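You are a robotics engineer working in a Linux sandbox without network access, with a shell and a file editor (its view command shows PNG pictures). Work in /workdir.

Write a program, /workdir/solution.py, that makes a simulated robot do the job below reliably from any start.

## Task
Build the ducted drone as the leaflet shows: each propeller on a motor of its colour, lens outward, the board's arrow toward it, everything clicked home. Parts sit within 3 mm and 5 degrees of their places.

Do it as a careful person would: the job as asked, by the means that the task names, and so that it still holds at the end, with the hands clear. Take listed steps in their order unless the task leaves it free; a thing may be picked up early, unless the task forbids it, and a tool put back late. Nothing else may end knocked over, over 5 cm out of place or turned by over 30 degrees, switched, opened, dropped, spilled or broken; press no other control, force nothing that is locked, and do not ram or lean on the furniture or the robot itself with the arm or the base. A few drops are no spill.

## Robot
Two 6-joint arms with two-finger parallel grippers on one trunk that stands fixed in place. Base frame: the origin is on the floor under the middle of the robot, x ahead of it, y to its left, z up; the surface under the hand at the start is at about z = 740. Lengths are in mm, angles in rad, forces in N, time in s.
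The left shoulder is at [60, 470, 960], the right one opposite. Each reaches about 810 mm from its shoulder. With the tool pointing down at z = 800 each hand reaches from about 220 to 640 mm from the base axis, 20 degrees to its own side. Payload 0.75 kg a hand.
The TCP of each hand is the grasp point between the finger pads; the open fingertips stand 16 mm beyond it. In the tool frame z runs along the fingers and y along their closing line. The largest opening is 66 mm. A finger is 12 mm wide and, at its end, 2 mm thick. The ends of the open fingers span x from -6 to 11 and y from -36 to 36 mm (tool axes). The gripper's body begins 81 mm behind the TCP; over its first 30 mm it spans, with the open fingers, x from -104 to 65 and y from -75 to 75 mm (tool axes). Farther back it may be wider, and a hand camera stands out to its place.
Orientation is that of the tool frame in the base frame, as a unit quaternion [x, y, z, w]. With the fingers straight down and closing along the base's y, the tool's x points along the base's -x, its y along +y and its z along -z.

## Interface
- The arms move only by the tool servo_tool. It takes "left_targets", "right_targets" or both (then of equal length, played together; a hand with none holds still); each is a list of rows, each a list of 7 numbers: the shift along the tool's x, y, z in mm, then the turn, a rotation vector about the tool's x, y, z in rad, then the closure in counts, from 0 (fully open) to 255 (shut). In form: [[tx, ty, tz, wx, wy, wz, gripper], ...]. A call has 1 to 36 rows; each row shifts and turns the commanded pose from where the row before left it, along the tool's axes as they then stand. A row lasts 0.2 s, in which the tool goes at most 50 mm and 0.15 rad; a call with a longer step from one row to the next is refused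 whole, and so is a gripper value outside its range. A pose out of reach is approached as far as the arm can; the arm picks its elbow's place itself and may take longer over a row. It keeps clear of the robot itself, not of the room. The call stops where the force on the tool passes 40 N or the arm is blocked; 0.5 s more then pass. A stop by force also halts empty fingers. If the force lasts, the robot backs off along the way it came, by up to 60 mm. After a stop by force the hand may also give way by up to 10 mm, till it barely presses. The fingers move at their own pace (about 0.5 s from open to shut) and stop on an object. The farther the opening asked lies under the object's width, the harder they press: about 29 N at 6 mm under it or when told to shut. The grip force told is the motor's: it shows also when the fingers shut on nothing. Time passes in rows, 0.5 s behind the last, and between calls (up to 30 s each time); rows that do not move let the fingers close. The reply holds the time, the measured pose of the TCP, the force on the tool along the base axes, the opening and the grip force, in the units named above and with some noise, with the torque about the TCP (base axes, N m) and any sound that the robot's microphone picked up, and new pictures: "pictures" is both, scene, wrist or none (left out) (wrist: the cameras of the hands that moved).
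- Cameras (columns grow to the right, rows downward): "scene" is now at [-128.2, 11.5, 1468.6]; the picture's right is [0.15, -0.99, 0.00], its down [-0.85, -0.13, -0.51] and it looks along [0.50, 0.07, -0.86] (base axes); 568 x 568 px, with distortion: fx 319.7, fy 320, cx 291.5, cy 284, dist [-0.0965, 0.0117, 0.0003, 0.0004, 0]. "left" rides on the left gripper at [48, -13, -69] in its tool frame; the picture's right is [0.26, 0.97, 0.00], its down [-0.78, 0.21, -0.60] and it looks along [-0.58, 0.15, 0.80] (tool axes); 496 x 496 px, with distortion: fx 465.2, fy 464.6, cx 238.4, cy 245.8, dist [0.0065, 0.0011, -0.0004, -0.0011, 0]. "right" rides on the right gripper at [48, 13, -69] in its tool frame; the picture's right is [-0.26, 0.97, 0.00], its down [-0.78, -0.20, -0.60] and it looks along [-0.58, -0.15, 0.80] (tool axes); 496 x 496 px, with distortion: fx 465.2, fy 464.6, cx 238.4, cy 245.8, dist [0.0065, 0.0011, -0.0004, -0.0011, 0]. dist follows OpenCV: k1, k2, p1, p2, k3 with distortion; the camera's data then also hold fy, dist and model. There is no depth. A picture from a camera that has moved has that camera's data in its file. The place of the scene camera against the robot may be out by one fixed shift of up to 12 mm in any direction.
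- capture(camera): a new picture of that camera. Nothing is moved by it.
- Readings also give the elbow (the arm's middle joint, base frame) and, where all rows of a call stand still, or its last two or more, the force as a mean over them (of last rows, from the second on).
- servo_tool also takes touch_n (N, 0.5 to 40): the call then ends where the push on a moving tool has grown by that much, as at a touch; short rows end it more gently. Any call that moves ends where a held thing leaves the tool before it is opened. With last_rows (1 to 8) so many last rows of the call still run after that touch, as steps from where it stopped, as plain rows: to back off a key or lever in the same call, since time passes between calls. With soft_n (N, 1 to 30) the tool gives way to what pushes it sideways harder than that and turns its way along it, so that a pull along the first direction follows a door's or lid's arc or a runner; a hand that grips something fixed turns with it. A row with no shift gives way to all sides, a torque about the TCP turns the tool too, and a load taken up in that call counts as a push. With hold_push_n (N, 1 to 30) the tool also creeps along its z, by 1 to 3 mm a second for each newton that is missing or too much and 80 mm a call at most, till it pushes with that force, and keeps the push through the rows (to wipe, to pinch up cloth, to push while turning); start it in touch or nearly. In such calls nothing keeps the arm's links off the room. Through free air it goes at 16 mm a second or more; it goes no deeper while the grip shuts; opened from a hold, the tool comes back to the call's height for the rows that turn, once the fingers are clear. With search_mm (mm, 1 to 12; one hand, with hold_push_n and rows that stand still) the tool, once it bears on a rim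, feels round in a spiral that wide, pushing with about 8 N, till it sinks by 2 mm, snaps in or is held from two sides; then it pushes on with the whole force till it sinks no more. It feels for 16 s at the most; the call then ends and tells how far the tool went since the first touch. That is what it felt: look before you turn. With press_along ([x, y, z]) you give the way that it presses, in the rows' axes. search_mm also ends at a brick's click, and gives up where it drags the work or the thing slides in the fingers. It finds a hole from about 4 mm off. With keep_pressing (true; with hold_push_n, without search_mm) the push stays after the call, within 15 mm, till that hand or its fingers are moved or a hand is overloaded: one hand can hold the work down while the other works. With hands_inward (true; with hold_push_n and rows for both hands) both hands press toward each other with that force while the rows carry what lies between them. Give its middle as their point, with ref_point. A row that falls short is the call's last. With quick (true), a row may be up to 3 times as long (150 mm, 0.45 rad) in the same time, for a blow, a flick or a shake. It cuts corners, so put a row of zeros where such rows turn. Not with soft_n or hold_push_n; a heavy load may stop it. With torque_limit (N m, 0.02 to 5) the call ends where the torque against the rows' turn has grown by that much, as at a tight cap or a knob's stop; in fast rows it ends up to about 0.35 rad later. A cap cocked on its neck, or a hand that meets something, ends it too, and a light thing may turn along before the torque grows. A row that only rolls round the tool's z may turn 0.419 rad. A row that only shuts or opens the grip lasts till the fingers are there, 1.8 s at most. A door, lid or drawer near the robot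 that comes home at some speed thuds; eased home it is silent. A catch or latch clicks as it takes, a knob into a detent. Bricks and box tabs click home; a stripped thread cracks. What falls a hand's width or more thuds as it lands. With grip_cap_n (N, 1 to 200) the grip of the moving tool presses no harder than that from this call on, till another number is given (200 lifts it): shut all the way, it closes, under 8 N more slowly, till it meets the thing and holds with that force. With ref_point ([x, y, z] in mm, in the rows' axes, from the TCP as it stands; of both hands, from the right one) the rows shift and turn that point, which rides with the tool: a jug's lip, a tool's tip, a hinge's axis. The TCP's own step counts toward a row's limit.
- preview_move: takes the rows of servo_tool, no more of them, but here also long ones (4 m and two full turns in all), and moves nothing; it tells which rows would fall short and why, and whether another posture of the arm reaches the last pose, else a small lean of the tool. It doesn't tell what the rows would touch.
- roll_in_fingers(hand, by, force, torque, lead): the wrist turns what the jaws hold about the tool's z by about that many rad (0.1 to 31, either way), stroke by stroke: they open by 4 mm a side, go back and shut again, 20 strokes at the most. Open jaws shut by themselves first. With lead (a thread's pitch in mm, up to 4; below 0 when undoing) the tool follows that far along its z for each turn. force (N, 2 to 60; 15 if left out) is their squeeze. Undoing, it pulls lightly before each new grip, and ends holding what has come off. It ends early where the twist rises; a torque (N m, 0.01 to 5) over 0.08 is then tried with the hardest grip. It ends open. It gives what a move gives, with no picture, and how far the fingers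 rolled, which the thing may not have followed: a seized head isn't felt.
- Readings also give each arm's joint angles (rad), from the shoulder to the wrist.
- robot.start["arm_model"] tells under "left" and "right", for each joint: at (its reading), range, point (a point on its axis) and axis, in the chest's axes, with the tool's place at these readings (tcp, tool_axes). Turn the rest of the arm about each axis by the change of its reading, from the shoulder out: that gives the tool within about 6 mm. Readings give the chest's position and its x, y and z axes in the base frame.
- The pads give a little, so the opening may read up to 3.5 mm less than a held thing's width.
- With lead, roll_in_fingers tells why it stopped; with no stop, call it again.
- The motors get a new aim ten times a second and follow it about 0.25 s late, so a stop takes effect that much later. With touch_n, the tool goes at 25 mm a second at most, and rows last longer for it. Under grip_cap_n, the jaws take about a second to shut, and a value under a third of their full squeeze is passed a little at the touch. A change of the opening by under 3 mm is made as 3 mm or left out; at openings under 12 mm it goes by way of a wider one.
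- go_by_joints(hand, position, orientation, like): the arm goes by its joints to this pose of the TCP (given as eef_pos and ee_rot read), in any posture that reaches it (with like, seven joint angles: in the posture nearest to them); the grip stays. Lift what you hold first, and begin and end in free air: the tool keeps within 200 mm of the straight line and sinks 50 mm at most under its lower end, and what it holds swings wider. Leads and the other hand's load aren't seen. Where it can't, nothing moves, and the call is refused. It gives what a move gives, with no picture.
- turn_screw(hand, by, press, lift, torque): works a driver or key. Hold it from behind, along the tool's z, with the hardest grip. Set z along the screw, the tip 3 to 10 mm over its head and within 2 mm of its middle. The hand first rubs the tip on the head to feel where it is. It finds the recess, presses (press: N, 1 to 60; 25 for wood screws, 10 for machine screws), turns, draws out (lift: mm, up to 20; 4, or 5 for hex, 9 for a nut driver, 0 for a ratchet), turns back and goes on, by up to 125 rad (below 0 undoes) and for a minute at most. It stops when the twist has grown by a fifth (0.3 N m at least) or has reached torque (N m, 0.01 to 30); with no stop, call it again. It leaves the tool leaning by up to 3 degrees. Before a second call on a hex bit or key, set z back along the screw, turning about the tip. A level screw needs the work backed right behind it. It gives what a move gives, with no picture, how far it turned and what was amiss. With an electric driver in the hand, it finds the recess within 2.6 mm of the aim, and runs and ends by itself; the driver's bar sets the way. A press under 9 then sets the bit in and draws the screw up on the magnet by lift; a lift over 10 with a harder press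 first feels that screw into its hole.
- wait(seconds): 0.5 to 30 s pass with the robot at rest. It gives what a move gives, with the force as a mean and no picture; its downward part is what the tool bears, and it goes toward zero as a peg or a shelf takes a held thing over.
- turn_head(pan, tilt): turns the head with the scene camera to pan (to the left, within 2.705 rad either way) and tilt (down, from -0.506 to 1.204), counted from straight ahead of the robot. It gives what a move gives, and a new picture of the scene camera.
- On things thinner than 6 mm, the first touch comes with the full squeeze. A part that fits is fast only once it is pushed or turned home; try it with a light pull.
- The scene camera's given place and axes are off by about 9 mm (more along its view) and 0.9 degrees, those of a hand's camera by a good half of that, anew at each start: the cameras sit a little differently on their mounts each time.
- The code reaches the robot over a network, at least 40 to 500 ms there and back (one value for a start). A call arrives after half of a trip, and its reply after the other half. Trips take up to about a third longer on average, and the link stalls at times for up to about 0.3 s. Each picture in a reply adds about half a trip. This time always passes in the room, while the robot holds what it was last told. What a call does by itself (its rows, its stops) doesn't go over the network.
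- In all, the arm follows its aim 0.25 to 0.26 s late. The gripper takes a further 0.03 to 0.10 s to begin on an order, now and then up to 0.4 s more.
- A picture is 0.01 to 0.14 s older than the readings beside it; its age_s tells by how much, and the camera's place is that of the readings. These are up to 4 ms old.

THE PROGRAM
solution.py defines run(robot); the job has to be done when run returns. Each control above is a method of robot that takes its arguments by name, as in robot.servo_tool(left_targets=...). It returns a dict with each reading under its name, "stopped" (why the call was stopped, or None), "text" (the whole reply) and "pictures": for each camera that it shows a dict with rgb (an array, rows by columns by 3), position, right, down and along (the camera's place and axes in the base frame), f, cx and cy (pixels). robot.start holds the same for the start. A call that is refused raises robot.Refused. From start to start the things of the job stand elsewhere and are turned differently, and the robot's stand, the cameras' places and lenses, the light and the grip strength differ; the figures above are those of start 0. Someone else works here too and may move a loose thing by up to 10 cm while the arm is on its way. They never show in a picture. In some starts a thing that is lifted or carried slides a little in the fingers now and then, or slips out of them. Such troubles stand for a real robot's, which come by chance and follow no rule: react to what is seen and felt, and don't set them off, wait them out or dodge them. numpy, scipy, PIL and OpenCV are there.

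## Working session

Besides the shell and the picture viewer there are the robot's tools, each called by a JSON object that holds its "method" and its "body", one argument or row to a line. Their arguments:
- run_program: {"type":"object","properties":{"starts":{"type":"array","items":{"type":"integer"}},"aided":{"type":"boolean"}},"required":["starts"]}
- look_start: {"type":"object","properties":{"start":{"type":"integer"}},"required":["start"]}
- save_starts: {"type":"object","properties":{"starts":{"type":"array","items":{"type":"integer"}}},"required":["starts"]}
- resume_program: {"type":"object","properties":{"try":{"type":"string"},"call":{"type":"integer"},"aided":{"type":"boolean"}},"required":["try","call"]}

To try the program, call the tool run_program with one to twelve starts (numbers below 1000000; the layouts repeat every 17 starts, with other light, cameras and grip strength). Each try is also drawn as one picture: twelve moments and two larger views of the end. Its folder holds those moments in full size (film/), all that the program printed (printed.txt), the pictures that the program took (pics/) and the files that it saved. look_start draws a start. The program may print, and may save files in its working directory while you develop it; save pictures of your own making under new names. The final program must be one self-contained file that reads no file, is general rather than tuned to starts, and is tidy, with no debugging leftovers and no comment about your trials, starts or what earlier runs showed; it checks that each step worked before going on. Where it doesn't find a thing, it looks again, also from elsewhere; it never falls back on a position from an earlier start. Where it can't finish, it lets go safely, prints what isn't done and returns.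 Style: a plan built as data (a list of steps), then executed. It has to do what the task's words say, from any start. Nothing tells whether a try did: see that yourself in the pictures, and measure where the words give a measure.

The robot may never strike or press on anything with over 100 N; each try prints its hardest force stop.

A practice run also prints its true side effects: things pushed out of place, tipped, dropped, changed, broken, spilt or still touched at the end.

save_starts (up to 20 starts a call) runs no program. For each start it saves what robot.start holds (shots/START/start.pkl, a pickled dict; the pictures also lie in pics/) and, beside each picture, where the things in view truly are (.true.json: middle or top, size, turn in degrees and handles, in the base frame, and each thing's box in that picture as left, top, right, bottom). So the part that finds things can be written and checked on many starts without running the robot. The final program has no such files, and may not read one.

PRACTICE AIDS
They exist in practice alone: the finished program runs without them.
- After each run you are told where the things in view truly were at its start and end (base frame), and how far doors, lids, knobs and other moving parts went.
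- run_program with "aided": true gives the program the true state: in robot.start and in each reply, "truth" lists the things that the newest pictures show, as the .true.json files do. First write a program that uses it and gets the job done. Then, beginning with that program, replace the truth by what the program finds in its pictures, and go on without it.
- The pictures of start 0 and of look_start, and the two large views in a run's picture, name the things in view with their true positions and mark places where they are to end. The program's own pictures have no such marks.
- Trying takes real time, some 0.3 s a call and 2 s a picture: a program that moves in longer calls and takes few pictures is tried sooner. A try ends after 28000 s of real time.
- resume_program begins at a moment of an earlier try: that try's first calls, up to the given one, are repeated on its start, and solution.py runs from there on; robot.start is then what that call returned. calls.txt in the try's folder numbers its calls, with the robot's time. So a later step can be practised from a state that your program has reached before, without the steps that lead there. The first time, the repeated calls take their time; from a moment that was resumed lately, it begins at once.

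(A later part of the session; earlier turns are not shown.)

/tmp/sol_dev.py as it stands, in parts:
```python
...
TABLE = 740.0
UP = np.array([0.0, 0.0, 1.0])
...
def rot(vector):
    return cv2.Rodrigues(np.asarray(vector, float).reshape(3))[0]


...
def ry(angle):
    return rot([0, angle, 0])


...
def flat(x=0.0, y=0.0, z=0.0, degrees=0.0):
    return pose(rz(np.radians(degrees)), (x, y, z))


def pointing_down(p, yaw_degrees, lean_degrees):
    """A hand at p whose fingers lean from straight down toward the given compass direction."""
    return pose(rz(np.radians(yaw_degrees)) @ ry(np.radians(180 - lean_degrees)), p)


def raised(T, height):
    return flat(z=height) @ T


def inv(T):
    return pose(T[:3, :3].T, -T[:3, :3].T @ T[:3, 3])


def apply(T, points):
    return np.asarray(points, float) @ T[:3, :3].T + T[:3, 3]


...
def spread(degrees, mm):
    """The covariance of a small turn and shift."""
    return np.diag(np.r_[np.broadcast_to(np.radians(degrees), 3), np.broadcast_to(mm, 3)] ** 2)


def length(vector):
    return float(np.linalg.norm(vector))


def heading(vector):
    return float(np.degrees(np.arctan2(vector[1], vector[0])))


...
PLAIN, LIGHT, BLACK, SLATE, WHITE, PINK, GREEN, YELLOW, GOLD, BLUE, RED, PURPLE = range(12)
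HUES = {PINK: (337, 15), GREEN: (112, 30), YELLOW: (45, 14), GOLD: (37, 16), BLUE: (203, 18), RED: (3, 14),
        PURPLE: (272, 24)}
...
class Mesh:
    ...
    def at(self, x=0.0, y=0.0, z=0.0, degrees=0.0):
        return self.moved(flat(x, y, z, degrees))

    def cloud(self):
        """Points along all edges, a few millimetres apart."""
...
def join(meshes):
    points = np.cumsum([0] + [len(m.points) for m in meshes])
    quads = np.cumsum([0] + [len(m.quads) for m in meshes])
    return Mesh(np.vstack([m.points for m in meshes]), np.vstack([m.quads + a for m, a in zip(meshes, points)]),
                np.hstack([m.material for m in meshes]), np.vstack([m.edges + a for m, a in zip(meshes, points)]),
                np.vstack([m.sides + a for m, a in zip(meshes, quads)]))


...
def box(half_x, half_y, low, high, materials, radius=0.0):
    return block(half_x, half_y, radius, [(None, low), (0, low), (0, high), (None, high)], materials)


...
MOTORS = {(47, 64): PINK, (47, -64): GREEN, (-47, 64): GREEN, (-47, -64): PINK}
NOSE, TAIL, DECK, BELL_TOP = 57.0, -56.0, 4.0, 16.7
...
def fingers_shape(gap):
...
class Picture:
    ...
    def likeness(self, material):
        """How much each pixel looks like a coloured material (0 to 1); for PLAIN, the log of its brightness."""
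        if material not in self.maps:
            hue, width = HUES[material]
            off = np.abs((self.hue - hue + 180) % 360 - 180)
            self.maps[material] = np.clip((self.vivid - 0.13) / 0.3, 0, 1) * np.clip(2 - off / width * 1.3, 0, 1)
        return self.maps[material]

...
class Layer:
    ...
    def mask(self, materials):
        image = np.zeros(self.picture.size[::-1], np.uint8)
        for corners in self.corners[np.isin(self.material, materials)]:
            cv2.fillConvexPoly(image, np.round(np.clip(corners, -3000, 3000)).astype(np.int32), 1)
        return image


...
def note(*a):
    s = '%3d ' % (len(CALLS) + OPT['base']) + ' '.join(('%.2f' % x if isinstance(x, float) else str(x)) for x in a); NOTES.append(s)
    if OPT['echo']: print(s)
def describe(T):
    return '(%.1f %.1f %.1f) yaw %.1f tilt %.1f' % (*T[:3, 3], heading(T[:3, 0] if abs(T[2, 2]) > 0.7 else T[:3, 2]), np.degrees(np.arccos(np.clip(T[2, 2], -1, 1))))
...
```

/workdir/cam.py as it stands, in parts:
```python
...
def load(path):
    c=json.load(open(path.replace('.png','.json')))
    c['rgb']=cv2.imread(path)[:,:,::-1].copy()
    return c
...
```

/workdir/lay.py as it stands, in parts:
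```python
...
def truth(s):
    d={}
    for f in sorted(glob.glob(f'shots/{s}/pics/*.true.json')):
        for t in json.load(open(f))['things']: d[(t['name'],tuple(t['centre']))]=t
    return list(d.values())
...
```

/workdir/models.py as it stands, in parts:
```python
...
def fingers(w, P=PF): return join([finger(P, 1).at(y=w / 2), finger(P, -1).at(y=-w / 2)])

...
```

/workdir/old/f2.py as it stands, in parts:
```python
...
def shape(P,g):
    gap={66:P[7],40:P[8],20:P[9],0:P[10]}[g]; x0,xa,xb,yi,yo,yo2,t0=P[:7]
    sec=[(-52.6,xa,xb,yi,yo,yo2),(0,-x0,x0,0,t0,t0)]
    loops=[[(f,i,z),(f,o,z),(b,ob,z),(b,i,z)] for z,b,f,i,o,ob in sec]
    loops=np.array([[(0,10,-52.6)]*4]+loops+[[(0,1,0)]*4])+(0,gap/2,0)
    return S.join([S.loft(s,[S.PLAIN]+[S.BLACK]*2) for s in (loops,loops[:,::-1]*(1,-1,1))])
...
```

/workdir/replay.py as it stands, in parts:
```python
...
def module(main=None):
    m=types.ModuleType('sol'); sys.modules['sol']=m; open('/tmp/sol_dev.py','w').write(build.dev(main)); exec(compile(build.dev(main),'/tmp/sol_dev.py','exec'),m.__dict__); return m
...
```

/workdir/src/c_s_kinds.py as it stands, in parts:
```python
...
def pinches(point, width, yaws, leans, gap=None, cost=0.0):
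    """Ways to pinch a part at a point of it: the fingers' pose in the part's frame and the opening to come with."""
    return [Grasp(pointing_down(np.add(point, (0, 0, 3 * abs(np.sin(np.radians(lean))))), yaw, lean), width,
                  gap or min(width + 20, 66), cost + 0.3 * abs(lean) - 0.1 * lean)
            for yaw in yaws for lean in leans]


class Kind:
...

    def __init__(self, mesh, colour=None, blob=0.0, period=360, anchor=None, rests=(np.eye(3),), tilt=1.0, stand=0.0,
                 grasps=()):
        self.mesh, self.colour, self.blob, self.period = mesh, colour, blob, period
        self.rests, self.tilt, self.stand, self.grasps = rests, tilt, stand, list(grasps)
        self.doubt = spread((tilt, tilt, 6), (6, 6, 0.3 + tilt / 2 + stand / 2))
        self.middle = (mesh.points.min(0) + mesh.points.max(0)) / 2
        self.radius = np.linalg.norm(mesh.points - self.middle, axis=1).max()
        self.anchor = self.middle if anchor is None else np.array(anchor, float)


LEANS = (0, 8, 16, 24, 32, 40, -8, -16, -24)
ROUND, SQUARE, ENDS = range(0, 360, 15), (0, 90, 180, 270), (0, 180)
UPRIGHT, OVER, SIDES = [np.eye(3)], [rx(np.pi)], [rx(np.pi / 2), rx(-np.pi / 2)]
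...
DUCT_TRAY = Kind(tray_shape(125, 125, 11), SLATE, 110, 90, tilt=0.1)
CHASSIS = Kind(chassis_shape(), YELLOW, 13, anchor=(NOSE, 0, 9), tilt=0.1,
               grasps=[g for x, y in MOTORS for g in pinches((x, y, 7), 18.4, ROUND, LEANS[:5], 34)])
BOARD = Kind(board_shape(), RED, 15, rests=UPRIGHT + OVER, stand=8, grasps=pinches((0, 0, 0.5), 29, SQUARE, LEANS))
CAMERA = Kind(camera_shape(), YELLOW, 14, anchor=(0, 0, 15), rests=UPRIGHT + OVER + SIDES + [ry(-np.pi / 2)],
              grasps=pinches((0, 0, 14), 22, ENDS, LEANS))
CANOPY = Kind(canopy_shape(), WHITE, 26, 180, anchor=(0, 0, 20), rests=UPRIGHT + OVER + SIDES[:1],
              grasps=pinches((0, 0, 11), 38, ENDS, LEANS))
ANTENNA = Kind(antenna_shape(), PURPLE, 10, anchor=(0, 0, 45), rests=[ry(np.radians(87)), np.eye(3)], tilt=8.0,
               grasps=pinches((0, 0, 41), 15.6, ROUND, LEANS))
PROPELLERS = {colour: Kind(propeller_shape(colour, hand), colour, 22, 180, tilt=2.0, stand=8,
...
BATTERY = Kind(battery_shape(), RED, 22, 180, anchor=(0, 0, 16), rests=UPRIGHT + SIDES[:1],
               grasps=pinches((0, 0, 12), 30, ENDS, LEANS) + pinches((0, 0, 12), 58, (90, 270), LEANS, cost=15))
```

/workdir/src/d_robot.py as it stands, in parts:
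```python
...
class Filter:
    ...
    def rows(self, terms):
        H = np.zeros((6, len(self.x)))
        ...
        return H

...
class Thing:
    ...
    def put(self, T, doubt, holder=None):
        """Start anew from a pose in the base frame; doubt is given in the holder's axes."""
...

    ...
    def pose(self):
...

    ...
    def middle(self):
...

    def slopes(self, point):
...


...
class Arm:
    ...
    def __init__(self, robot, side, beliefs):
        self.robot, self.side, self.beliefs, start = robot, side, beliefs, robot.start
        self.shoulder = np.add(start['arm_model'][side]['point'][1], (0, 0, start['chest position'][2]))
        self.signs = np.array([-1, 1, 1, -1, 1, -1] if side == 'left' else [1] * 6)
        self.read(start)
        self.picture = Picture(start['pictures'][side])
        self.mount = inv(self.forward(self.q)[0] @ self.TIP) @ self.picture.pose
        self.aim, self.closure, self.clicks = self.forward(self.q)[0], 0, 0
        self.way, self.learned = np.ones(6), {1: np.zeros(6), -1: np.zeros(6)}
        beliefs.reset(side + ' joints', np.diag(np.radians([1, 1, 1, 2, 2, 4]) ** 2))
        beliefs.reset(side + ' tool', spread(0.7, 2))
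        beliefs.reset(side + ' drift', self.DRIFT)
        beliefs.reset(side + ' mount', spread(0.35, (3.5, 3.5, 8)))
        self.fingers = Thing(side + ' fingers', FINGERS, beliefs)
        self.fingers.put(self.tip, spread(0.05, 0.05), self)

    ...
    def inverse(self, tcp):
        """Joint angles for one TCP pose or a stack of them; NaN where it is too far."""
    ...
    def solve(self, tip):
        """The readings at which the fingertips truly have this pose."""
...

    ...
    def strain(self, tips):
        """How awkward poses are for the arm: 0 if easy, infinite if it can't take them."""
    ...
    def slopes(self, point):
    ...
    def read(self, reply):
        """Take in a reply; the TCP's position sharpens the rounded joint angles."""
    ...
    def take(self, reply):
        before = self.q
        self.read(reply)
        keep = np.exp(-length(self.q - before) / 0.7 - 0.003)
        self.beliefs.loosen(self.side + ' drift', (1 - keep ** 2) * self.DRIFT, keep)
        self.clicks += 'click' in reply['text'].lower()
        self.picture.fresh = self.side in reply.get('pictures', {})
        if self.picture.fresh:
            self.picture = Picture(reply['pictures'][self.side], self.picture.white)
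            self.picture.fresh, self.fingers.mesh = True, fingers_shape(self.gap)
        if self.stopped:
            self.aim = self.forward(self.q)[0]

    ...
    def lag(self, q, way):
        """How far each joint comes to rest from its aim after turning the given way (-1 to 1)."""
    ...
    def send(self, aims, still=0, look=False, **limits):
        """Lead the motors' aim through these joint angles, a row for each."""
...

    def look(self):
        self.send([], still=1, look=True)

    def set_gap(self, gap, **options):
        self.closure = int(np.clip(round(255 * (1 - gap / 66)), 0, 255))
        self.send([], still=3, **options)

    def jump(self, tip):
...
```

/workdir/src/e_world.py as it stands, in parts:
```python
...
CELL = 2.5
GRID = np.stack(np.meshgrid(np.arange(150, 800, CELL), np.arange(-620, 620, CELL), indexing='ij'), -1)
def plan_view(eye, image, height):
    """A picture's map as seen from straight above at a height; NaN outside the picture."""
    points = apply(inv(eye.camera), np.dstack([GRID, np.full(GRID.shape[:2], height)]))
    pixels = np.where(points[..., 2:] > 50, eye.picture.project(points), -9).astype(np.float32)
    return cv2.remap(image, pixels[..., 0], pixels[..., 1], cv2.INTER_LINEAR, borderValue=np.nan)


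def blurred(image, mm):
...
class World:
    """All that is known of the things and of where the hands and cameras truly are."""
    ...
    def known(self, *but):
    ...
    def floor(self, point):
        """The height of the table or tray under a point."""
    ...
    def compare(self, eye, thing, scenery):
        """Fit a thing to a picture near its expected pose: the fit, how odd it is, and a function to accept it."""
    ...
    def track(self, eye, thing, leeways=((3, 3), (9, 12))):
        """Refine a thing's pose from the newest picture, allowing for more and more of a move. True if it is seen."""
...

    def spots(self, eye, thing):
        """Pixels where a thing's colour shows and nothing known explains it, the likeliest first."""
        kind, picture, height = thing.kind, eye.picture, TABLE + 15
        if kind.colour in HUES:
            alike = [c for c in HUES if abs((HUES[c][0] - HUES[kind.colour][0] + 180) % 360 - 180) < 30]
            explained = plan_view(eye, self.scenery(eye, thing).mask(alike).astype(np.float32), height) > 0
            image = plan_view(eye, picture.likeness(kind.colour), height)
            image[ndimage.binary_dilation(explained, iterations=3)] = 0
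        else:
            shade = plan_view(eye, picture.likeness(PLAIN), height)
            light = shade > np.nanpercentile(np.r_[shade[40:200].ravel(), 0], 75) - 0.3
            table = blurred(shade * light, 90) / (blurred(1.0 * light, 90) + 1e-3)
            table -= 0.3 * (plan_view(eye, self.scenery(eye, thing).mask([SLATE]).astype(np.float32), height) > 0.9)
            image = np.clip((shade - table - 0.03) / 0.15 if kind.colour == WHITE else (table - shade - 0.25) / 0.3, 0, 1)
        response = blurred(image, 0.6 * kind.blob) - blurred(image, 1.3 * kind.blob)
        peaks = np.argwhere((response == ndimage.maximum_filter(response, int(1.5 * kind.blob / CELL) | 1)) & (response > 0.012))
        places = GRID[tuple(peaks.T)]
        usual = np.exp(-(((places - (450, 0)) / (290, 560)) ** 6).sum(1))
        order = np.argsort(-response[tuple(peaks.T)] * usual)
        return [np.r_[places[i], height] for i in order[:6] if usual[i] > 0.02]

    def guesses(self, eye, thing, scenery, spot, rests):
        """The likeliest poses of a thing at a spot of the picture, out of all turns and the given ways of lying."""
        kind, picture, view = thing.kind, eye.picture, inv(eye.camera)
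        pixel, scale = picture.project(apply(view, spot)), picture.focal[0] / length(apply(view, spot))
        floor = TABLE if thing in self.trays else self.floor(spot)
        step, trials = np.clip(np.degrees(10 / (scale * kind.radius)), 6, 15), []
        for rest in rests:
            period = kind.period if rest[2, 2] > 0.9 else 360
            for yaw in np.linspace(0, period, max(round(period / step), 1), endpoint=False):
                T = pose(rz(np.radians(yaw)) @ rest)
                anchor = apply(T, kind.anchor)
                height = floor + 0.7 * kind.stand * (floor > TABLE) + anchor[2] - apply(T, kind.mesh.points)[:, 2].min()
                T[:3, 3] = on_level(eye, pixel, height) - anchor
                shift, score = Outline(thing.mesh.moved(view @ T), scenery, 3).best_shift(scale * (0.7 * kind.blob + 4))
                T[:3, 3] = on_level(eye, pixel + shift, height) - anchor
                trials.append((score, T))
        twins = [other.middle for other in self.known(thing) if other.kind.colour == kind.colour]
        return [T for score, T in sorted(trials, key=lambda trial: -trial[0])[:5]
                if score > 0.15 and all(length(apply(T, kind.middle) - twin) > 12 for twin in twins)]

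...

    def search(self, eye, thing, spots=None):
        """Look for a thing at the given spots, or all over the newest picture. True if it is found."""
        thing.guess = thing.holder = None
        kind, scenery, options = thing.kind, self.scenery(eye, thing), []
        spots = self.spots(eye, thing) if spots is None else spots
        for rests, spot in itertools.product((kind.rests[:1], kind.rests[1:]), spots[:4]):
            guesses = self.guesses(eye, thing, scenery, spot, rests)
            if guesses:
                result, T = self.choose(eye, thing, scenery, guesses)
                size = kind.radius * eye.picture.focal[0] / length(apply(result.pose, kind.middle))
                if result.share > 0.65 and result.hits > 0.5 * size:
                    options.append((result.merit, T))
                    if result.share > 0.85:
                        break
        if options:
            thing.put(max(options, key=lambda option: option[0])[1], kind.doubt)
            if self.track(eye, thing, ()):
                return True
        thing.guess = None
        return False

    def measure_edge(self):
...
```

View /workdir/v/m.png

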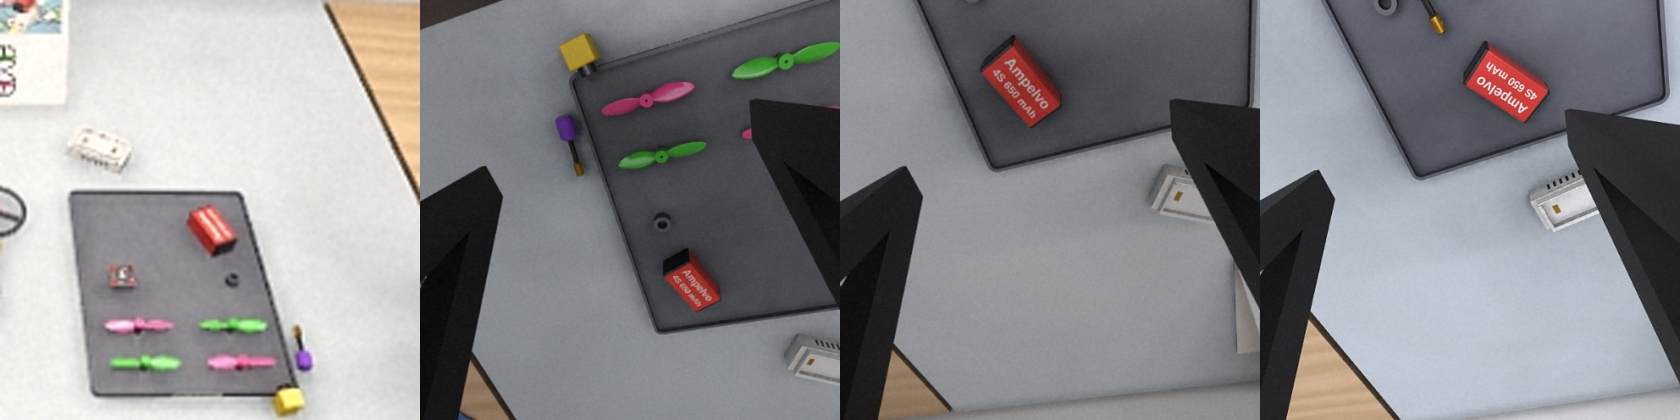

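```bash
cd /workdir; python - <<'E'
s=open('src/e_world.py').read()
a=s.index("    def spots("); b=s.index("    def guesses(")
s=s[:a]+'''    def spots(self, eye, thing, near):
        """Places where a thing's colour shows and nothing known explains it, the likeliest first."""
        kind, picture, height, scenery = thing.kind, eye.picture, TABLE + 15, self.scenery(eye, thing)

        def covered(materials, margin):
            return ndimage.binary_dilation(plan_view(eye, scenery.mask(materials), height) > 0, iterations=margin)

        if kind.colour in HUES:
            alike = [c for c in HUES if abs((HUES[c][0] - HUES[kind.colour][0] + 180) % 360 - 180) < 30]
            image = plan_view(eye, picture.likeness(kind.colour), height) * ~covered(alike, 3)
        else:
            shade = plan_view(eye, picture.likeness(PLAIN), height)
            light = shade > np.nanpercentile(np.r_[shade[40:200].ravel(), 0], 75) - 0.3
            shade -= blurred(shade * light, 90) / (blurred(1.0 * light, 90) + 1e-3)
            if kind.colour == WHITE:
                on_dark = ndimage.binary_erosion(covered([SLATE], 1), iterations=3) * (shade + 0.35) / 0.2
                on_table = ~covered([SLATE, BLACK], 5) * (shade > -0.45) * (np.abs(shade) - 0.03) / 0.1
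                image = np.clip(on_dark + on_table, 0, 1) * (plan_view(eye, picture.vivid, height) < 0.25)
            else:
                image = np.clip((-shade - 0.25) / 0.3, 0, 1)
        response = blurred(image, 0.6 * kind.blob) - blurred(image, 1.3 * kind.blob)
        peaks = (response == ndimage.maximum_filter(response, int(1.5 * kind.blob / CELL) | 1)) & (response > 0.012)
        promise = np.sqrt(response[peaks]) / (1 + (np.linalg.norm(GRID[peaks] - near[:2], axis=1) / 260) ** 4)
        return [np.r_[GRID[peaks][i], height] for i in np.argsort(-promise)[:6] if promise[i] > 0.1 * promise.max()]

'''+s[b:]
s=s.replace('''    def search(self, eye, thing, spots=None):
        """Look for a thing at the given spots, or all over the newest picture. True if it is found."""''','''    def search(self, eye, thing, spots):
        """Look for a thing at these spots of the newest picture. True if it is found."""''')
s=s.replace('''        spots = self.spots(eye, thing) if spots is None else spots
''','').replace("spots[:4]):\n            guesses","spots):\n            guesses")
s=s.replace('''            if self.track(eye, thing, ()):
                return True
        thing.guess = None
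        return False
''','''            self.tell_turn(eye, thing)
            if self.track(eye, thing, ()):
                return True
        thing.guess = None
        return False

    def tell_turn(self, eye, thing):
        """Make sure that a thing which looks much the same from several sides is not taken for turned."""
        if thing.kind.mistaken:
            scenery, merits, guess = self.scenery(eye, thing), [], thing.guess
            turned = [guess @ flat(degrees=degrees) for degrees in (0,) + thing.kind.mistaken]
            for thing.guess in turned:
                merits.append(self.compare(eye, thing, scenery)[0].merit)
            thing.guess = turned[np.argmax(merits)]
            note('   turn', thing.name, np.round(merits))  # dev
''')
s=s.replace("return cv2.remap(image, pixels","return cv2.remap(image.astype(np.float32), pixels")
open('src/e_world.py','w').write(s)
s=open('src/c_s_kinds.py').read()
s=s.replace("""stand=0.0,
                 grasps=()):""","""stand=0.0,
                 mistaken=(), grasps=(), holds=()):""")
s=s.replace("self.rests, self.tilt, self.stand, self.grasps = rests, tilt, stand, list(grasps)","self.rests, self.tilt, self.stand, self.mistaken = rests, tilt, stand, mistaken\n        self.grasps, self.holds = list(grasps), list(grasps) + list(holds)")
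s=s.replace("        self.middle = (mesh.points.min(0) + mesh.points.max(0)) / 2","        self.middle = np.array([0, 0, mesh.points[:, 2].max() / 2])")
s=s.replace("anchor=(NOSE, 0, 9), tilt=0.1,","anchor=(NOSE, 0, 9), tilt=0.1, mistaken=(180,),")
s=s.replace("stand=8, grasps=pinches((0, 0, 0.5)","stand=8, mistaken=(90, 180, 270),\n             grasps=pinches((0, 0, 0.5)")
s=s.replace("""[ry(-np.pi / 2)],
""","""[ry(-np.pi / 2)],
              mistaken=(90, 180, 270),""").replace("mistaken=(90, 180, 270),              grasps","mistaken=(90, 180, 270), grasps")
s=s.replace("grasps=pinches((0, 0, 11), 38, ENDS, LEANS))","""grasps=pinches((0, 0, 11), 38, ENDS, LEANS),
              holds=pinches((0, 0, 11), 38, SKEW, LEANS, 66, 30)
              + [g for x in (-30.8, 30.8) for g in pinches((x, 0, 20.5), 2.5, (90, 270), LEANS, 16, 20)])""")
s=s.replace("grasps=pinches((0, 0, 41), 15.6, ROUND, LEANS))","""grasps=pinches((0, 0, 41), 15.6, ROUND, LEANS),
               holds=[g._replace(tip=flat(degrees=roll) @ pose(ry(-np.pi / 2)) @ g.tip) for roll in ROUND
                      for g in pinches((-22, 0, -3), 4.4, ENDS, LEANS[:3] + (-8, -16), 18)])""")
s=s.replace("pinches((0, 0, 12), 58, (90, 270), LEANS, cost=15))","pinches((0, 0, 12), 58, (90, 270), LEANS, cost=15),\n               holds=pinches((0, 0, 10), 30, SKEW, LEANS, 60, 30))")
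s=s.replace("ROUND, SQUARE, ENDS = range(0, 360, 15), (0, 90, 180, 270), (0, 180)","ROUND, SQUARE, ENDS, SKEW = range(0, 360, 15), (0, 90, 180, 270), (0, 180), (-20, 20, 160, 200)")
s=s.replace("pose(ry(-np.pi / 2)) @ g.tip","pose(ry(np.pi / 2)) @ g.tip")
open('src/c_s_kinds.py','w').write(s)
s=open('src/d_robot.py').read()
s=s.replace('''    def look(self):
        self.send([], still=1, look=True)
''','''    def press(self, point, force, rows=4, **options):
        """Press straight down on a point by leading each joint as far as its softness asks."""
        lead = self.slopes(point)[0][1][5] * -force / self.STIFFNESS
        start = self.inverse(self.aim)
        end = np.where(np.abs(lead) > 0.003, self.q + lead - self.lag(self.q, np.sign(lead)), start)
        self.send([start + (end - start) * (i + 1) / rows for i in range(rows)], **options)

    def look(self):
        self.send([], still=1, look=True)
''')
s=s.replace('''    def set_gap(self, gap, **options):
        self.closure = int(np.clip(round(255 * (1 - gap / 66)), 0, 255))
        self.send([], still=3, **options)
''','''    def ask_gap(self, gap):
        """Set the opening that the fingers take during the next rows."""
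        self.closure = int(np.clip(round(255 * (1 - gap / 66)), 0, 255))

    def set_gap(self, gap, **options):
        self.ask_gap(gap)
        self.send([], still=3, **options)
''')
s=s.replace('''            self.picture.fresh, self.fingers.mesh = True, fingers_shape(self.gap)
''','''            self.picture.fresh = True
        self.fingers.mesh = fingers_shape(self.gap)
''')
s=s.replace("        self.mount = inv(","        self.picture.fresh = False\n        self.mount = inv(")
open('src/d_robot.py','w').write(s)
E
cat > src/f_choosing.py <<'E'
# ====================================================================== choosing grasps and places
Transfer = namedtuple('Transfer', 'cost arm grasp target')
NO_TRANSFER = Transfer(np.inf, None, None, None)


def room(tip, grasp, gap, points):
    """Roughly how far the nearest of these points is from the hand, leaving out what lies between the pads."""
    x, y, z = apply(inv(tip), points).T
    y, back = np.abs(y), -z
    finger = np.max([x - 5 - 0.2 * back, 0.94 * (-x - 5 - 0.36 * back), 0.91 * (y - gap / 2 - 1.7 - 0.45 * back), z], axis=0)
    finger = np.where(y < grasp.width / 2 + 2, np.maximum(finger, 58 - back), finger)
    camera = np.max([x - 64, -x - 34, y - 75, 66 - back], axis=0)
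    body = np.max([x - 64, -x - 107, y - 75, 97 - back], axis=0)
    return min(finger.min(initial=99), min(camera.min(initial=99), body.min(initial=99)) / 2.5)


def hand_cloud(gap):
    """Points all over a hand, in its own frame."""
    return join([fingers_shape(gap), box(20, 22, -100, -68, PLAIN).at(44), box(85, 75, -160, -97, PLAIN).at(-22)]).cloud()


def crowding(tip, grasp, gap, points):
    """The cost of a hand being close to the table or to these points."""
    table = apply(tip, [(64, 0, -66), (64, 75, -97), (64, -75, -97), (-107, 75, -97), (-107, -75, -97)])[:, 2].min() - TABLE
    free = min(room(tip, grasp, gap, points[np.abs(points - tip[:3, 3]).max(1) < 170]), table / 3)
    return np.inf if free < -0.5 else 3 * max(4 - free, 0) ** 2


def tips_of(grasps):
    return np.array([grasp.tip for grasp in grasps])


def effort(arm, poses, grasps):
    """The cost of each grasp of a part at each of these poses, for the arm alone."""
    tips = np.array(poses)[:, None] @ tips_of(grasps)
    steep = np.clip(0.7 + tips[..., 2, 2], 0, None)
    return np.where(steep > 0, np.inf, arm.strain(tips) + 0.3 * arm.strain(raised(tips, 60)))


def grasp_costs(grasps):
    return np.array([grasp.cost for grasp in grasps])


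def release_gap(grasp):
    return min(grasp.width + 11, 66)


class Chooser:
    """Chooses grasps, hands and places from what the world knows."""

    def __init__(self, world):
        self.world = world

    def obstacles(self, *but):
        return np.vstack([apply(thing.pose, thing.cloud) for thing in self.world.known(*but) if thing.holder is None])

    def transfer(self, thing, grasps, targets, extra=0.0, arms=None):
        """The best hand, grasp and target for taking a thing from where it is to one of these poses."""
        points, best, arms = self.obstacles(thing), NO_TRANSFER, arms or self.world.arms
        here = np.vstack([points, apply(thing.pose, thing.cloud)]) if thing.kind is CHASSIS else points
        costs = np.array([effort(arm, [thing.pose], grasps) + effort(arm, targets, grasps) for arm in arms])
        costs += grasp_costs(grasps) + np.reshape(extra, (-1, 1))
        at_pick = {}
        for a, t, g in np.transpose(np.unravel_index(np.argsort(costs, axis=None)[:3000], costs.shape)):
            cost, grasp = costs[a, t, g], grasps[g]
            if cost >= best.cost:
                break
            if g not in at_pick:
                at_pick[g] = crowding(thing.pose @ grasp.tip, grasp, grasp.gap, here)
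            if cost + at_pick[g] < best.cost:
                cost += at_pick[g] + crowding(targets[t] @ grasp.tip, grasp, release_gap(grasp), points)
                if cost < best.cost:
                    best = Transfer(cost, arms[a], grasp, targets[t])
        return best

    def free_map(self, things):
        """For each cell of the plan view, the distance to the nearest of these things or to the table's edge."""
        taken = GRID[..., 0] < self.world.edge[0] * GRID[..., 1] + self.world.edge[1] - 12
        for thing in things:
            points = thing.cloud[thing.cloud[:, 2] > 6] if thing in self.world.trays else thing.cloud
            taken[cells(apply(thing.pose, points))] = True
        return ndimage.distance_transform_edt(~taken) * CELL

    def rest_places(self, thing, avoid=()):
        """Poses in which a thing could be put down clear of everything, and the cost of each."""
        world, kind = self.world, thing.kind
        free = self.free_map(world.known(thing))
        for point in avoid:
            free = np.minimum(free, np.linalg.norm(GRID - point[:2], axis=2) - 45)
        far = max(apply(tray.pose, tray.cloud)[:, 0].max() for tray in world.trays)
        spots, free = GRID[::8, ::8].reshape(-1, 2), free[::8, ::8].ravel() - kind.radius
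        costs = np.linalg.norm(spots - thing.middle[:2], axis=1) / 30 + np.clip(30 - free, 0, None)
        costs += np.min([np.abs(np.linalg.norm(spots - arm.shoulder[:2], axis=1) - 440) for arm in world.arms], axis=0) / 10
        costs[(free < 6) | (spots[:, 0] > far) | (spots[:, 0] < world.edge[1] + kind.radius + 25)] = np.inf
        lying = max(kind.rests, key=lambda rest: rest[2] @ thing.pose[2, :3])
        level = pose(rot(np.cross(thing.pose[:3, :3] @ lying[2], UP)) @ thing.pose[:3, :3])
        if kind is ANTENNA and abs(thing.pose[2, 2]) < 0.7:
            level = pose(rot(np.cross(thing.pose[:3, 2], UP) * -thing.pose[2, 2]) @ thing.pose[:3, :3])
        level[:3, 3] = -apply(level, kind.middle) * (1, 1, 0) - apply(level, kind.mesh.points)[:, 2].min() * UP
        chosen = [i for i in np.argsort(costs)[:60] if costs[i] < np.inf]
        poses = [flat(*spots[i], world.floor(np.r_[spots[i], TABLE]), yaw) @ level for i in chosen for yaw in range(0, 360, 30)]
        return poses, np.repeat(costs[chosen], 12)

    def detour(self, thing, seats):
        """The best way to put a thing down where a hand can take it on to one of its seats."""
        poses, costs = self.rest_places(thing)
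        grasps = thing.kind.grasps
        onward = [(effort(arm, poses, grasps) + effort(arm, seats, grasps).min(0) + grasp_costs(grasps)).min(1)
                  for arm in self.world.arms]
        return self.transfer(thing, thing.kind.holds, poses, costs + np.min(onward, axis=0)) if poses else NO_TRANSFER

    def awkwardness(self, poses):
        """How hard the drone would be to build with the chassis at each of these poses."""
        right, left = self.world.arms

        def stretch(arm, point):
            out = np.linalg.norm((poses @ np.r_[point, 0, 1])[:, :2] - arm.shoulder[:2], axis=1)
            return np.clip(out - 560, 0, None) / 20 + np.clip(out - 640, 0, None) ** 2 / 100

        cost = stretch(left, (TAIL, 0)) * 2 + sum(stretch(right, motor) + 0.7 * stretch(left, motor) for motor in MOTORS)
        for kind, seat in (BOARD, flat(z=DECK)), (CAMERA, flat(NOSE, z=DECK)), (CANOPY, flat(z=DECK)), (BATTERY, flat(z=23)):
            cost += np.minimum((effort(right, poses @ seat, kind.grasps) + grasp_costs(kind.grasps)).min(1), 80)
        return cost

    def workplace(self):
        """Where to slide the chassis: the transfer, how much easier it makes the work, and what lies in the way."""
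        world, chassis = self.world, self.world.chassis
        (x, y), yaw = chassis.middle[:2], heading(chassis.pose[:3, 0])
        goals = np.array(list(itertools.product(np.arange(280, 480, 10), np.arange(-150, 150, 10), yaw + np.arange(-45, 46, 15))))
        loose = [thing for thing in world.known(chassis, *world.trays) if thing.seat is None]
        steps = np.linspace(0, 1, 15)[:, None, None] * (goals - (x, y, yaw)) + (x, y, yaw)
        turned = np.exp(1j * np.radians(steps[..., 2:])) * np.array([a + 1j * b for a, b in [*MOTORS, (35, 0), (-35, 0)]])
        discs = np.stack([steps[..., :1] + turned.real, steps[..., 1:2] + turned.imag], -1)

        def clearance(things):
            free = self.free_map(things)[cells(discs)].min(2) - 43
            return np.minimum(free[-1], (free + np.maximum(8 - free[0], 0) * np.linspace(1, 0, 15)[:, None]).min(0))

        free, blocked = clearance(world.trays), [(thing, clearance([thing]) < 5) for thing in loose if length(thing.middle - chassis.middle) < 400]
        usable = np.nonzero(free > 5)[0]
        poses = np.array([flat(a, b, TABLE, turn) for a, b, turn in goals[usable]] + [chassis.pose])
        costs = self.awkwardness(poses)
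        extra = (np.clip(18 - free, 0, None) * 0.6 + np.abs(goals[:, 2] - yaw) / 15 + sum(15 * hit for _, hit in blocked))[usable]
        best = np.argsort(costs[:-1] + extra)[:40]
        if not len(best):
            return NO_TRANSFER, 0.0, [], []
        transfer = self.transfer(chassis, CHASSIS.grasps, poses[best], 2 * (costs[best] + extra[best]))
        if transfer.arm is None:
            return transfer, 0.0, [], []
        i = best[np.argmin(np.abs(poses[best] - transfer.target).sum((1, 2)))]
        swept = discs[:, usable[i]].reshape(-1, 2)
        note('workplace', describe(transfer.target), transfer.arm.side, 'cost %.0f from %.0f free %.0f' % (costs[i], costs[-1], free[usable[i]]))  # dev
        return transfer, costs[-1] - costs[i], [thing for thing, hit in blocked if hit[usable[i]]], swept

    def viewpoint(self, arm, point, distance):
        """A pose in which the hand's camera has a point in the middle of its picture, or None."""
        offset = arm.mount[:3, 3] + distance * arm.mount[:3, 2]
        leans, tips = [], []
        for yaw, lean in itertools.product(range(0, 360, 15), (-12, 0, 12, 24)):
            tip = pointing_down(point, yaw, lean) @ flat(*-offset)
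            leans.append(abs(lean + 6) / 3)
            tips.append(raised(tip, max(TABLE + 85 - tip[2, 3], 0)))
        costs = arm.strain(np.array(tips)) + leans + 3 * np.abs(arm.solve(np.array(tips))[:, 5])
        return tips[np.nanargmin(costs)] if np.isfinite(costs).any() else None


def cells(points):
    """The indices in the plan view of these points."""
    index = np.clip(np.round((points[..., :2] - GRID[0, 0]) / CELL).astype(int), 0, np.array(GRID.shape[:2]) - 1)
    return index[..., 0], index[..., 1]


E
cat > plan_test.py <<'E'
import replay,pickle,numpy as np,lay,time,sys
S=replay.module()
EDGE={0:235,1:223,2:233,3:277,4:253,5:246,6:230,7:273,8:219,9:257,10:217,11:278,12:244,13:241,14:237,15:247,16:217}
def world(s):
    class R: start=pickle.load(open(f'shots/{s}/start.pkl','rb'))
    w=S.World(R); T=lay.truth(s); w.edge=(0,EDGE[s])
    if not any(u['name']=='duct tray' for u in T): T.append(dict(name='duct tray',centre=list(np.mean([u['centre'] for u in T if u['name']=='duct'],0)),yaw=-92,foot_top_z=[740]))
    for t in w.things.values():
        key=t.name.rstrip(' 1234'); u=[u for u in T if u['name'].endswith(key)][0]; T.remove(u)
        P=S.flat(*u['centre'][:2],u['foot_top_z'][0],u['yaw']-(0 if 'prop' in key else 90))
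        if key=='antenna': P=S.flat(*u['centre'],u['yaw']-90)@S.pose(S.ry(np.radians(85 if u['tilt']==90 else u['tilt'])))@S.flat(z=-27.5)
        if key=='nose camera': P=P@S.flat(-4)
        t.put(P,t.kind.doubt)
    return w
def lean(tr,P): return np.degrees(np.arccos(-(P@tr.grasp.tip)[2,2]))
if __name__=='__main__':
  for s in range(17):
    w=world(s); c=S.Chooser(w); t0=time.time(); tr,gain,block,swept=c.workplace(); print(s,S.NOTES[-1][14:],'lean %.0f'%lean(tr,tr.target),[b.name for b in block],'%.1fs'%(time.time()-t0))
    w.chassis.put(tr.target,S.spread(1,1)); C=tr.target; o=[]
    for b in block:
        poses,costs=c.rest_places(b,swept); t2=c.transfer(b,b.kind.holds,poses,costs); o.append('clear %.0f'%t2.cost); b.put(t2.target,S.spread(1,1))
    mot=list(S.MOTORS)
    for n,seats in [('flight board',[S.flat(z=4)]),('nose camera',[S.flat(57,0,4)]),('canopy',[S.flat(0,0,4,d) for d in (0,180)]),('antenna',[S.flat(-56,0,4)])]+[(n,[S.flat(*m,16.7,d) for d in range(0,180,15)]) for n,m in zip(('pink propeller 1','green propeller 1','green propeller 2','pink propeller 2'),mot)]+[('duct %d'%(i+1),[S.flat(*m,4,d) for d in range(0,360,15)]) for i,m in enumerate(mot)]+[('battery',[S.flat(0,0,23,d) for d in (0,180)])]:
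        t=w.things[n]; seats=[C@x for x in seats]
        if n=='antenna':
            t2=c.transfer(t,t.kind.holds,[S.raised(t.pose,60)]); o.append('ant %.0f/%.0f'%(t2.cost,lean(t2,t.pose) if t2.arm else -1)); t.put(seats[0],S.spread(1,1)); continue
        tr=c.transfer(t,t.kind.grasps,seats); x=''
        if tr.cost>50:
            d=c.detour(t,seats); x='[%.0f>%.0f/%.0f]'%(tr.cost,d.cost,lean(d,t.pose) if d.arm else -1)
            if d.arm: t.put(d.target,S.spread(1,1)); tr=c.transfer(t,t.kind.grasps,seats)
        o.append(n[:3]+x+(' %s%.0f/%.0f'%(tr.arm.side[0],tr.cost,lean(tr,tr.target)) if tr.arm else ' NONE')); t.put(tr.target if tr.arm else seats[0],S.spread(1,1))
    print('    ',' | '.join(o),'%.1fs'%(time.time()-t0))
E
python plan_test.py
```

```text
0 (330.0 30.0 740.0) yaw 179.0 tilt 0.0 left cost 18 from 372 free 14 lean 0 [] 0.3s
     fli r44/0 | nos r2/0 | can r4/8 | ant 46/21 | pin r1/0 | gre r6/16 | gre r1/0 | pin r13/24 | duc l0/0 | duc l0/0 | duc l3/0 | duc l0/0 | bat r4/0 0.5s
1 (320.0 90.0 740.0) yaw -167.0 tilt 0.0 left cost 76 from 472 free 7 lean 8 [] 0.3s
     fli[60>16/0] r107/16 | nos r8/8 | can r14/24 | ant 5/30 | pin r1/0 | gre l9/16 | gre r7/8 | pin[62>29/0] l42/24 | duc l0/0 | duc l0/0 | duc l0/0 | duc l0/0 | bat r12/24 0.8s
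2 (360.0 40.0 740.0) yaw -126.0 tilt 0.0 right cost 19 from 136 free 17 lean 8 [] 0.3s
     fli r45/8 | nos r3/0 | can r5/8 | ant 2/16 | pin r1/0 | gre r1/0 | gre r12/24 | pin r22/24 | duc l4/8 | duc l0/0 | duc l1/0 | duc l0/0 | bat r2/8 0.5s
3 (390.0 0.0 740.0) yaw -84.0 tilt 0.0 left cost 22 from 809 free 17 lean 8 [] 0.3s
     fli r48/0 | nos[inf>inf/-1] NONE | can r5/16 | ant inf/-1 | pin r5/8 | gre r2/0 | gre r15/24 | pin r5/8 | duc l13/24 | duc l1/0 | duc l1/0 | duc l0/0 | bat r6/16 0.8s
4 (370.0 -10.0 740.0) yaw -94.0 tilt 0.0 right cost 12 from 408 free 20 lean 16 [] 0.2s
     fli r39/0 | nos r2/0 | can[inf>37/16] r1/0 | ant 58/44 | pin r2/0 | gre r2/0 | gre r12/16 | pin r5/8 | duc l8/24 | duc l1/0 | duc l1/0 | duc l0/0 | bat r2/0 0.7s
5 (360.0 -10.0 740.0) yaw 87.0 tilt 0.0 right cost 18 from 547 free 17 lean 8 [] 0.3s
     fli r40/0 | nos r12/16 | can r1/0 | ant 3/16 | pin r3/0 | gre r9/16 | gre r2/0 | pin r2/0 | duc l0/0 | duc l1/0 | duc l1/0 | duc l40/16 | bat r2/0 1.6s
6 (350.0 0.0 740.0) yaw -88.0 tilt 0.0 left cost 9 from 205 free 24 lean 0 [] 0.3s
     fli r38/0 | nos r3/0 | can r1/0 | ant 47/30 | pin r2/0 | gre r2/0 | gre r12/16 | pin r3/0 | duc l6/16 | duc l1/0 | duc l0/0 | duc l0/0 | bat r5/8 0.5s
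7 (380.0 10.0 740.0) yaw 90.0 tilt 0.0 left cost 30 from 716 free 12 lean 8 [] 0.3s
     fli r49/8 | nos r17/16 | can[inf>inf/-1] NONE | ant 5/3 | pin r3/8 | gre r15/24 | gre r1/0 | pin r3/8 | duc l0/0 | duc l1/0 | duc l1/0 | duc l33/24 | bat[inf>inf/-1] NONE 1.9s
8 (340.0 -10.0 740.0) yaw -107.0 tilt 0.0 right cost 7 from 247 free 17 lean 16 [] 0.3s
     fli r38/0 | nos r32/16 | can[62>45/32] r2/0 | ant 1/30 | pin r2/0 | gre r1/0 | gre r7/16 | pin r4/8 | duc l7/24 | duc l0/0 | duc l2/0 | duc l0/0 | bat r0/0 0.6s
9 (350.0 10.0 740.0) yaw -178.0 tilt 0.0 left cost 17 from 677 free 12 lean 0 [] 0.3s
     fli r40/0 | nos r3/0 | can r3/0 | ant 3/5 | pin r1/0 | gre r5/8 | gre r2/0 | pin r12/24 | duc l1/0 | duc l0/0 | duc l7/16 | duc l0/0 | bat[56>62/32] r2/0 0.6s
10 (320.0 10.0 740.0) yaw 177.0 tilt 0.0 left cost 11 from 156 free 24 lean 0 [] 0.3s
     fli r38/0 | nos r20/8 | can r2/0 | ant 9/44 | pin r1/0 | gre r3/8 | gre r1/0 | pin r16/24 | duc l0/0 | duc l0/0 | duc l4/8 | duc l1/0 | bat r19/16 0.5s
11 (380.0 -10.0 740.0) yaw -172.0 tilt 0.0 left cost 23 from 871 free 17 lean 16 [] 0.3s
     fli r40/0 | nos r3/0 | can r5/16 | ant 1/5 | pin r1/0 | gre r3/8 | gre r2/0 | pin r11/24 | duc l5/8 | duc l0/0 | duc l40/24 | duc l1/0 | bat r2/0 1.5s
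12 (360.0 -10.0 740.0) yaw 90.0 tilt 0.0 right cost 19 from 329 free 17 lean 0 [] 0.2s
     fli r39/0 | nos r10/16 | can r2/0 | ant 1/30 | pin r2/0 | gre r9/16 | gre r2/0 | pin r2/0 | duc l0/0 | duc l1/0 | duc l1/0 | duc l32/32 | bat r27/24 1.4s
13 (360.0 20.0 740.0) yaw -104.0 tilt 0.0 left cost 15 from 688 free 17 lean 8 [] 0.3s
     fli r43/8 | nos r2/0 | can r3/8 | ant 3/45 | pin r2/0 | gre r1/0 | gre r13/24 | pin r7/16 | duc l6/16 | duc l0/0 | duc l1/0 | duc l0/0 | bat r44/40 0.4s
14 (340.0 0.0 740.0) yaw -174.0 tilt 0.0 right cost 13 from 203 free 22 lean 0 [] 0.2s
     fli r39/0 | nos r43/32 | can r2/0 | ant 1/30 | pin r1/0 | gre r3/8 | gre r1/0 | pin r11/16 | duc l1/0 | duc l0/0 | duc l7/16 | duc l0/0 | bat r14/32 0.5s
15 (370.0 -10.0 740.0) yaw 28.0 tilt 0.0 left cost 17 from 357 free 22 lean 8 [] 0.3s
     fli r41/0 | nos r15/16 | can[inf>38/24] r1/0 | ant 3/5 | pin r12/16 | gre r4/8 | gre r3/0 | pin r2/0 | duc l0/0 | duc l7/24 | duc l1/0 | duc l5/16 | bat r1/0 0.6s
16 (310.0 70.0 740.0) yaw -173.0 tilt 0.0 left cost 41 from 499 free 10 lean 8 [] 0.2s
     fli[51>17/0] r51/16 | nos r12/0 | can r9/24 | ant 0/5 | pin r1/0 | gre r11/16 | gre r3/8 | pin r25/32 | duc l1/0 | duc l0/0 | duc l1/0 | duc l1/0 | bat r31/32 0.7s
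```

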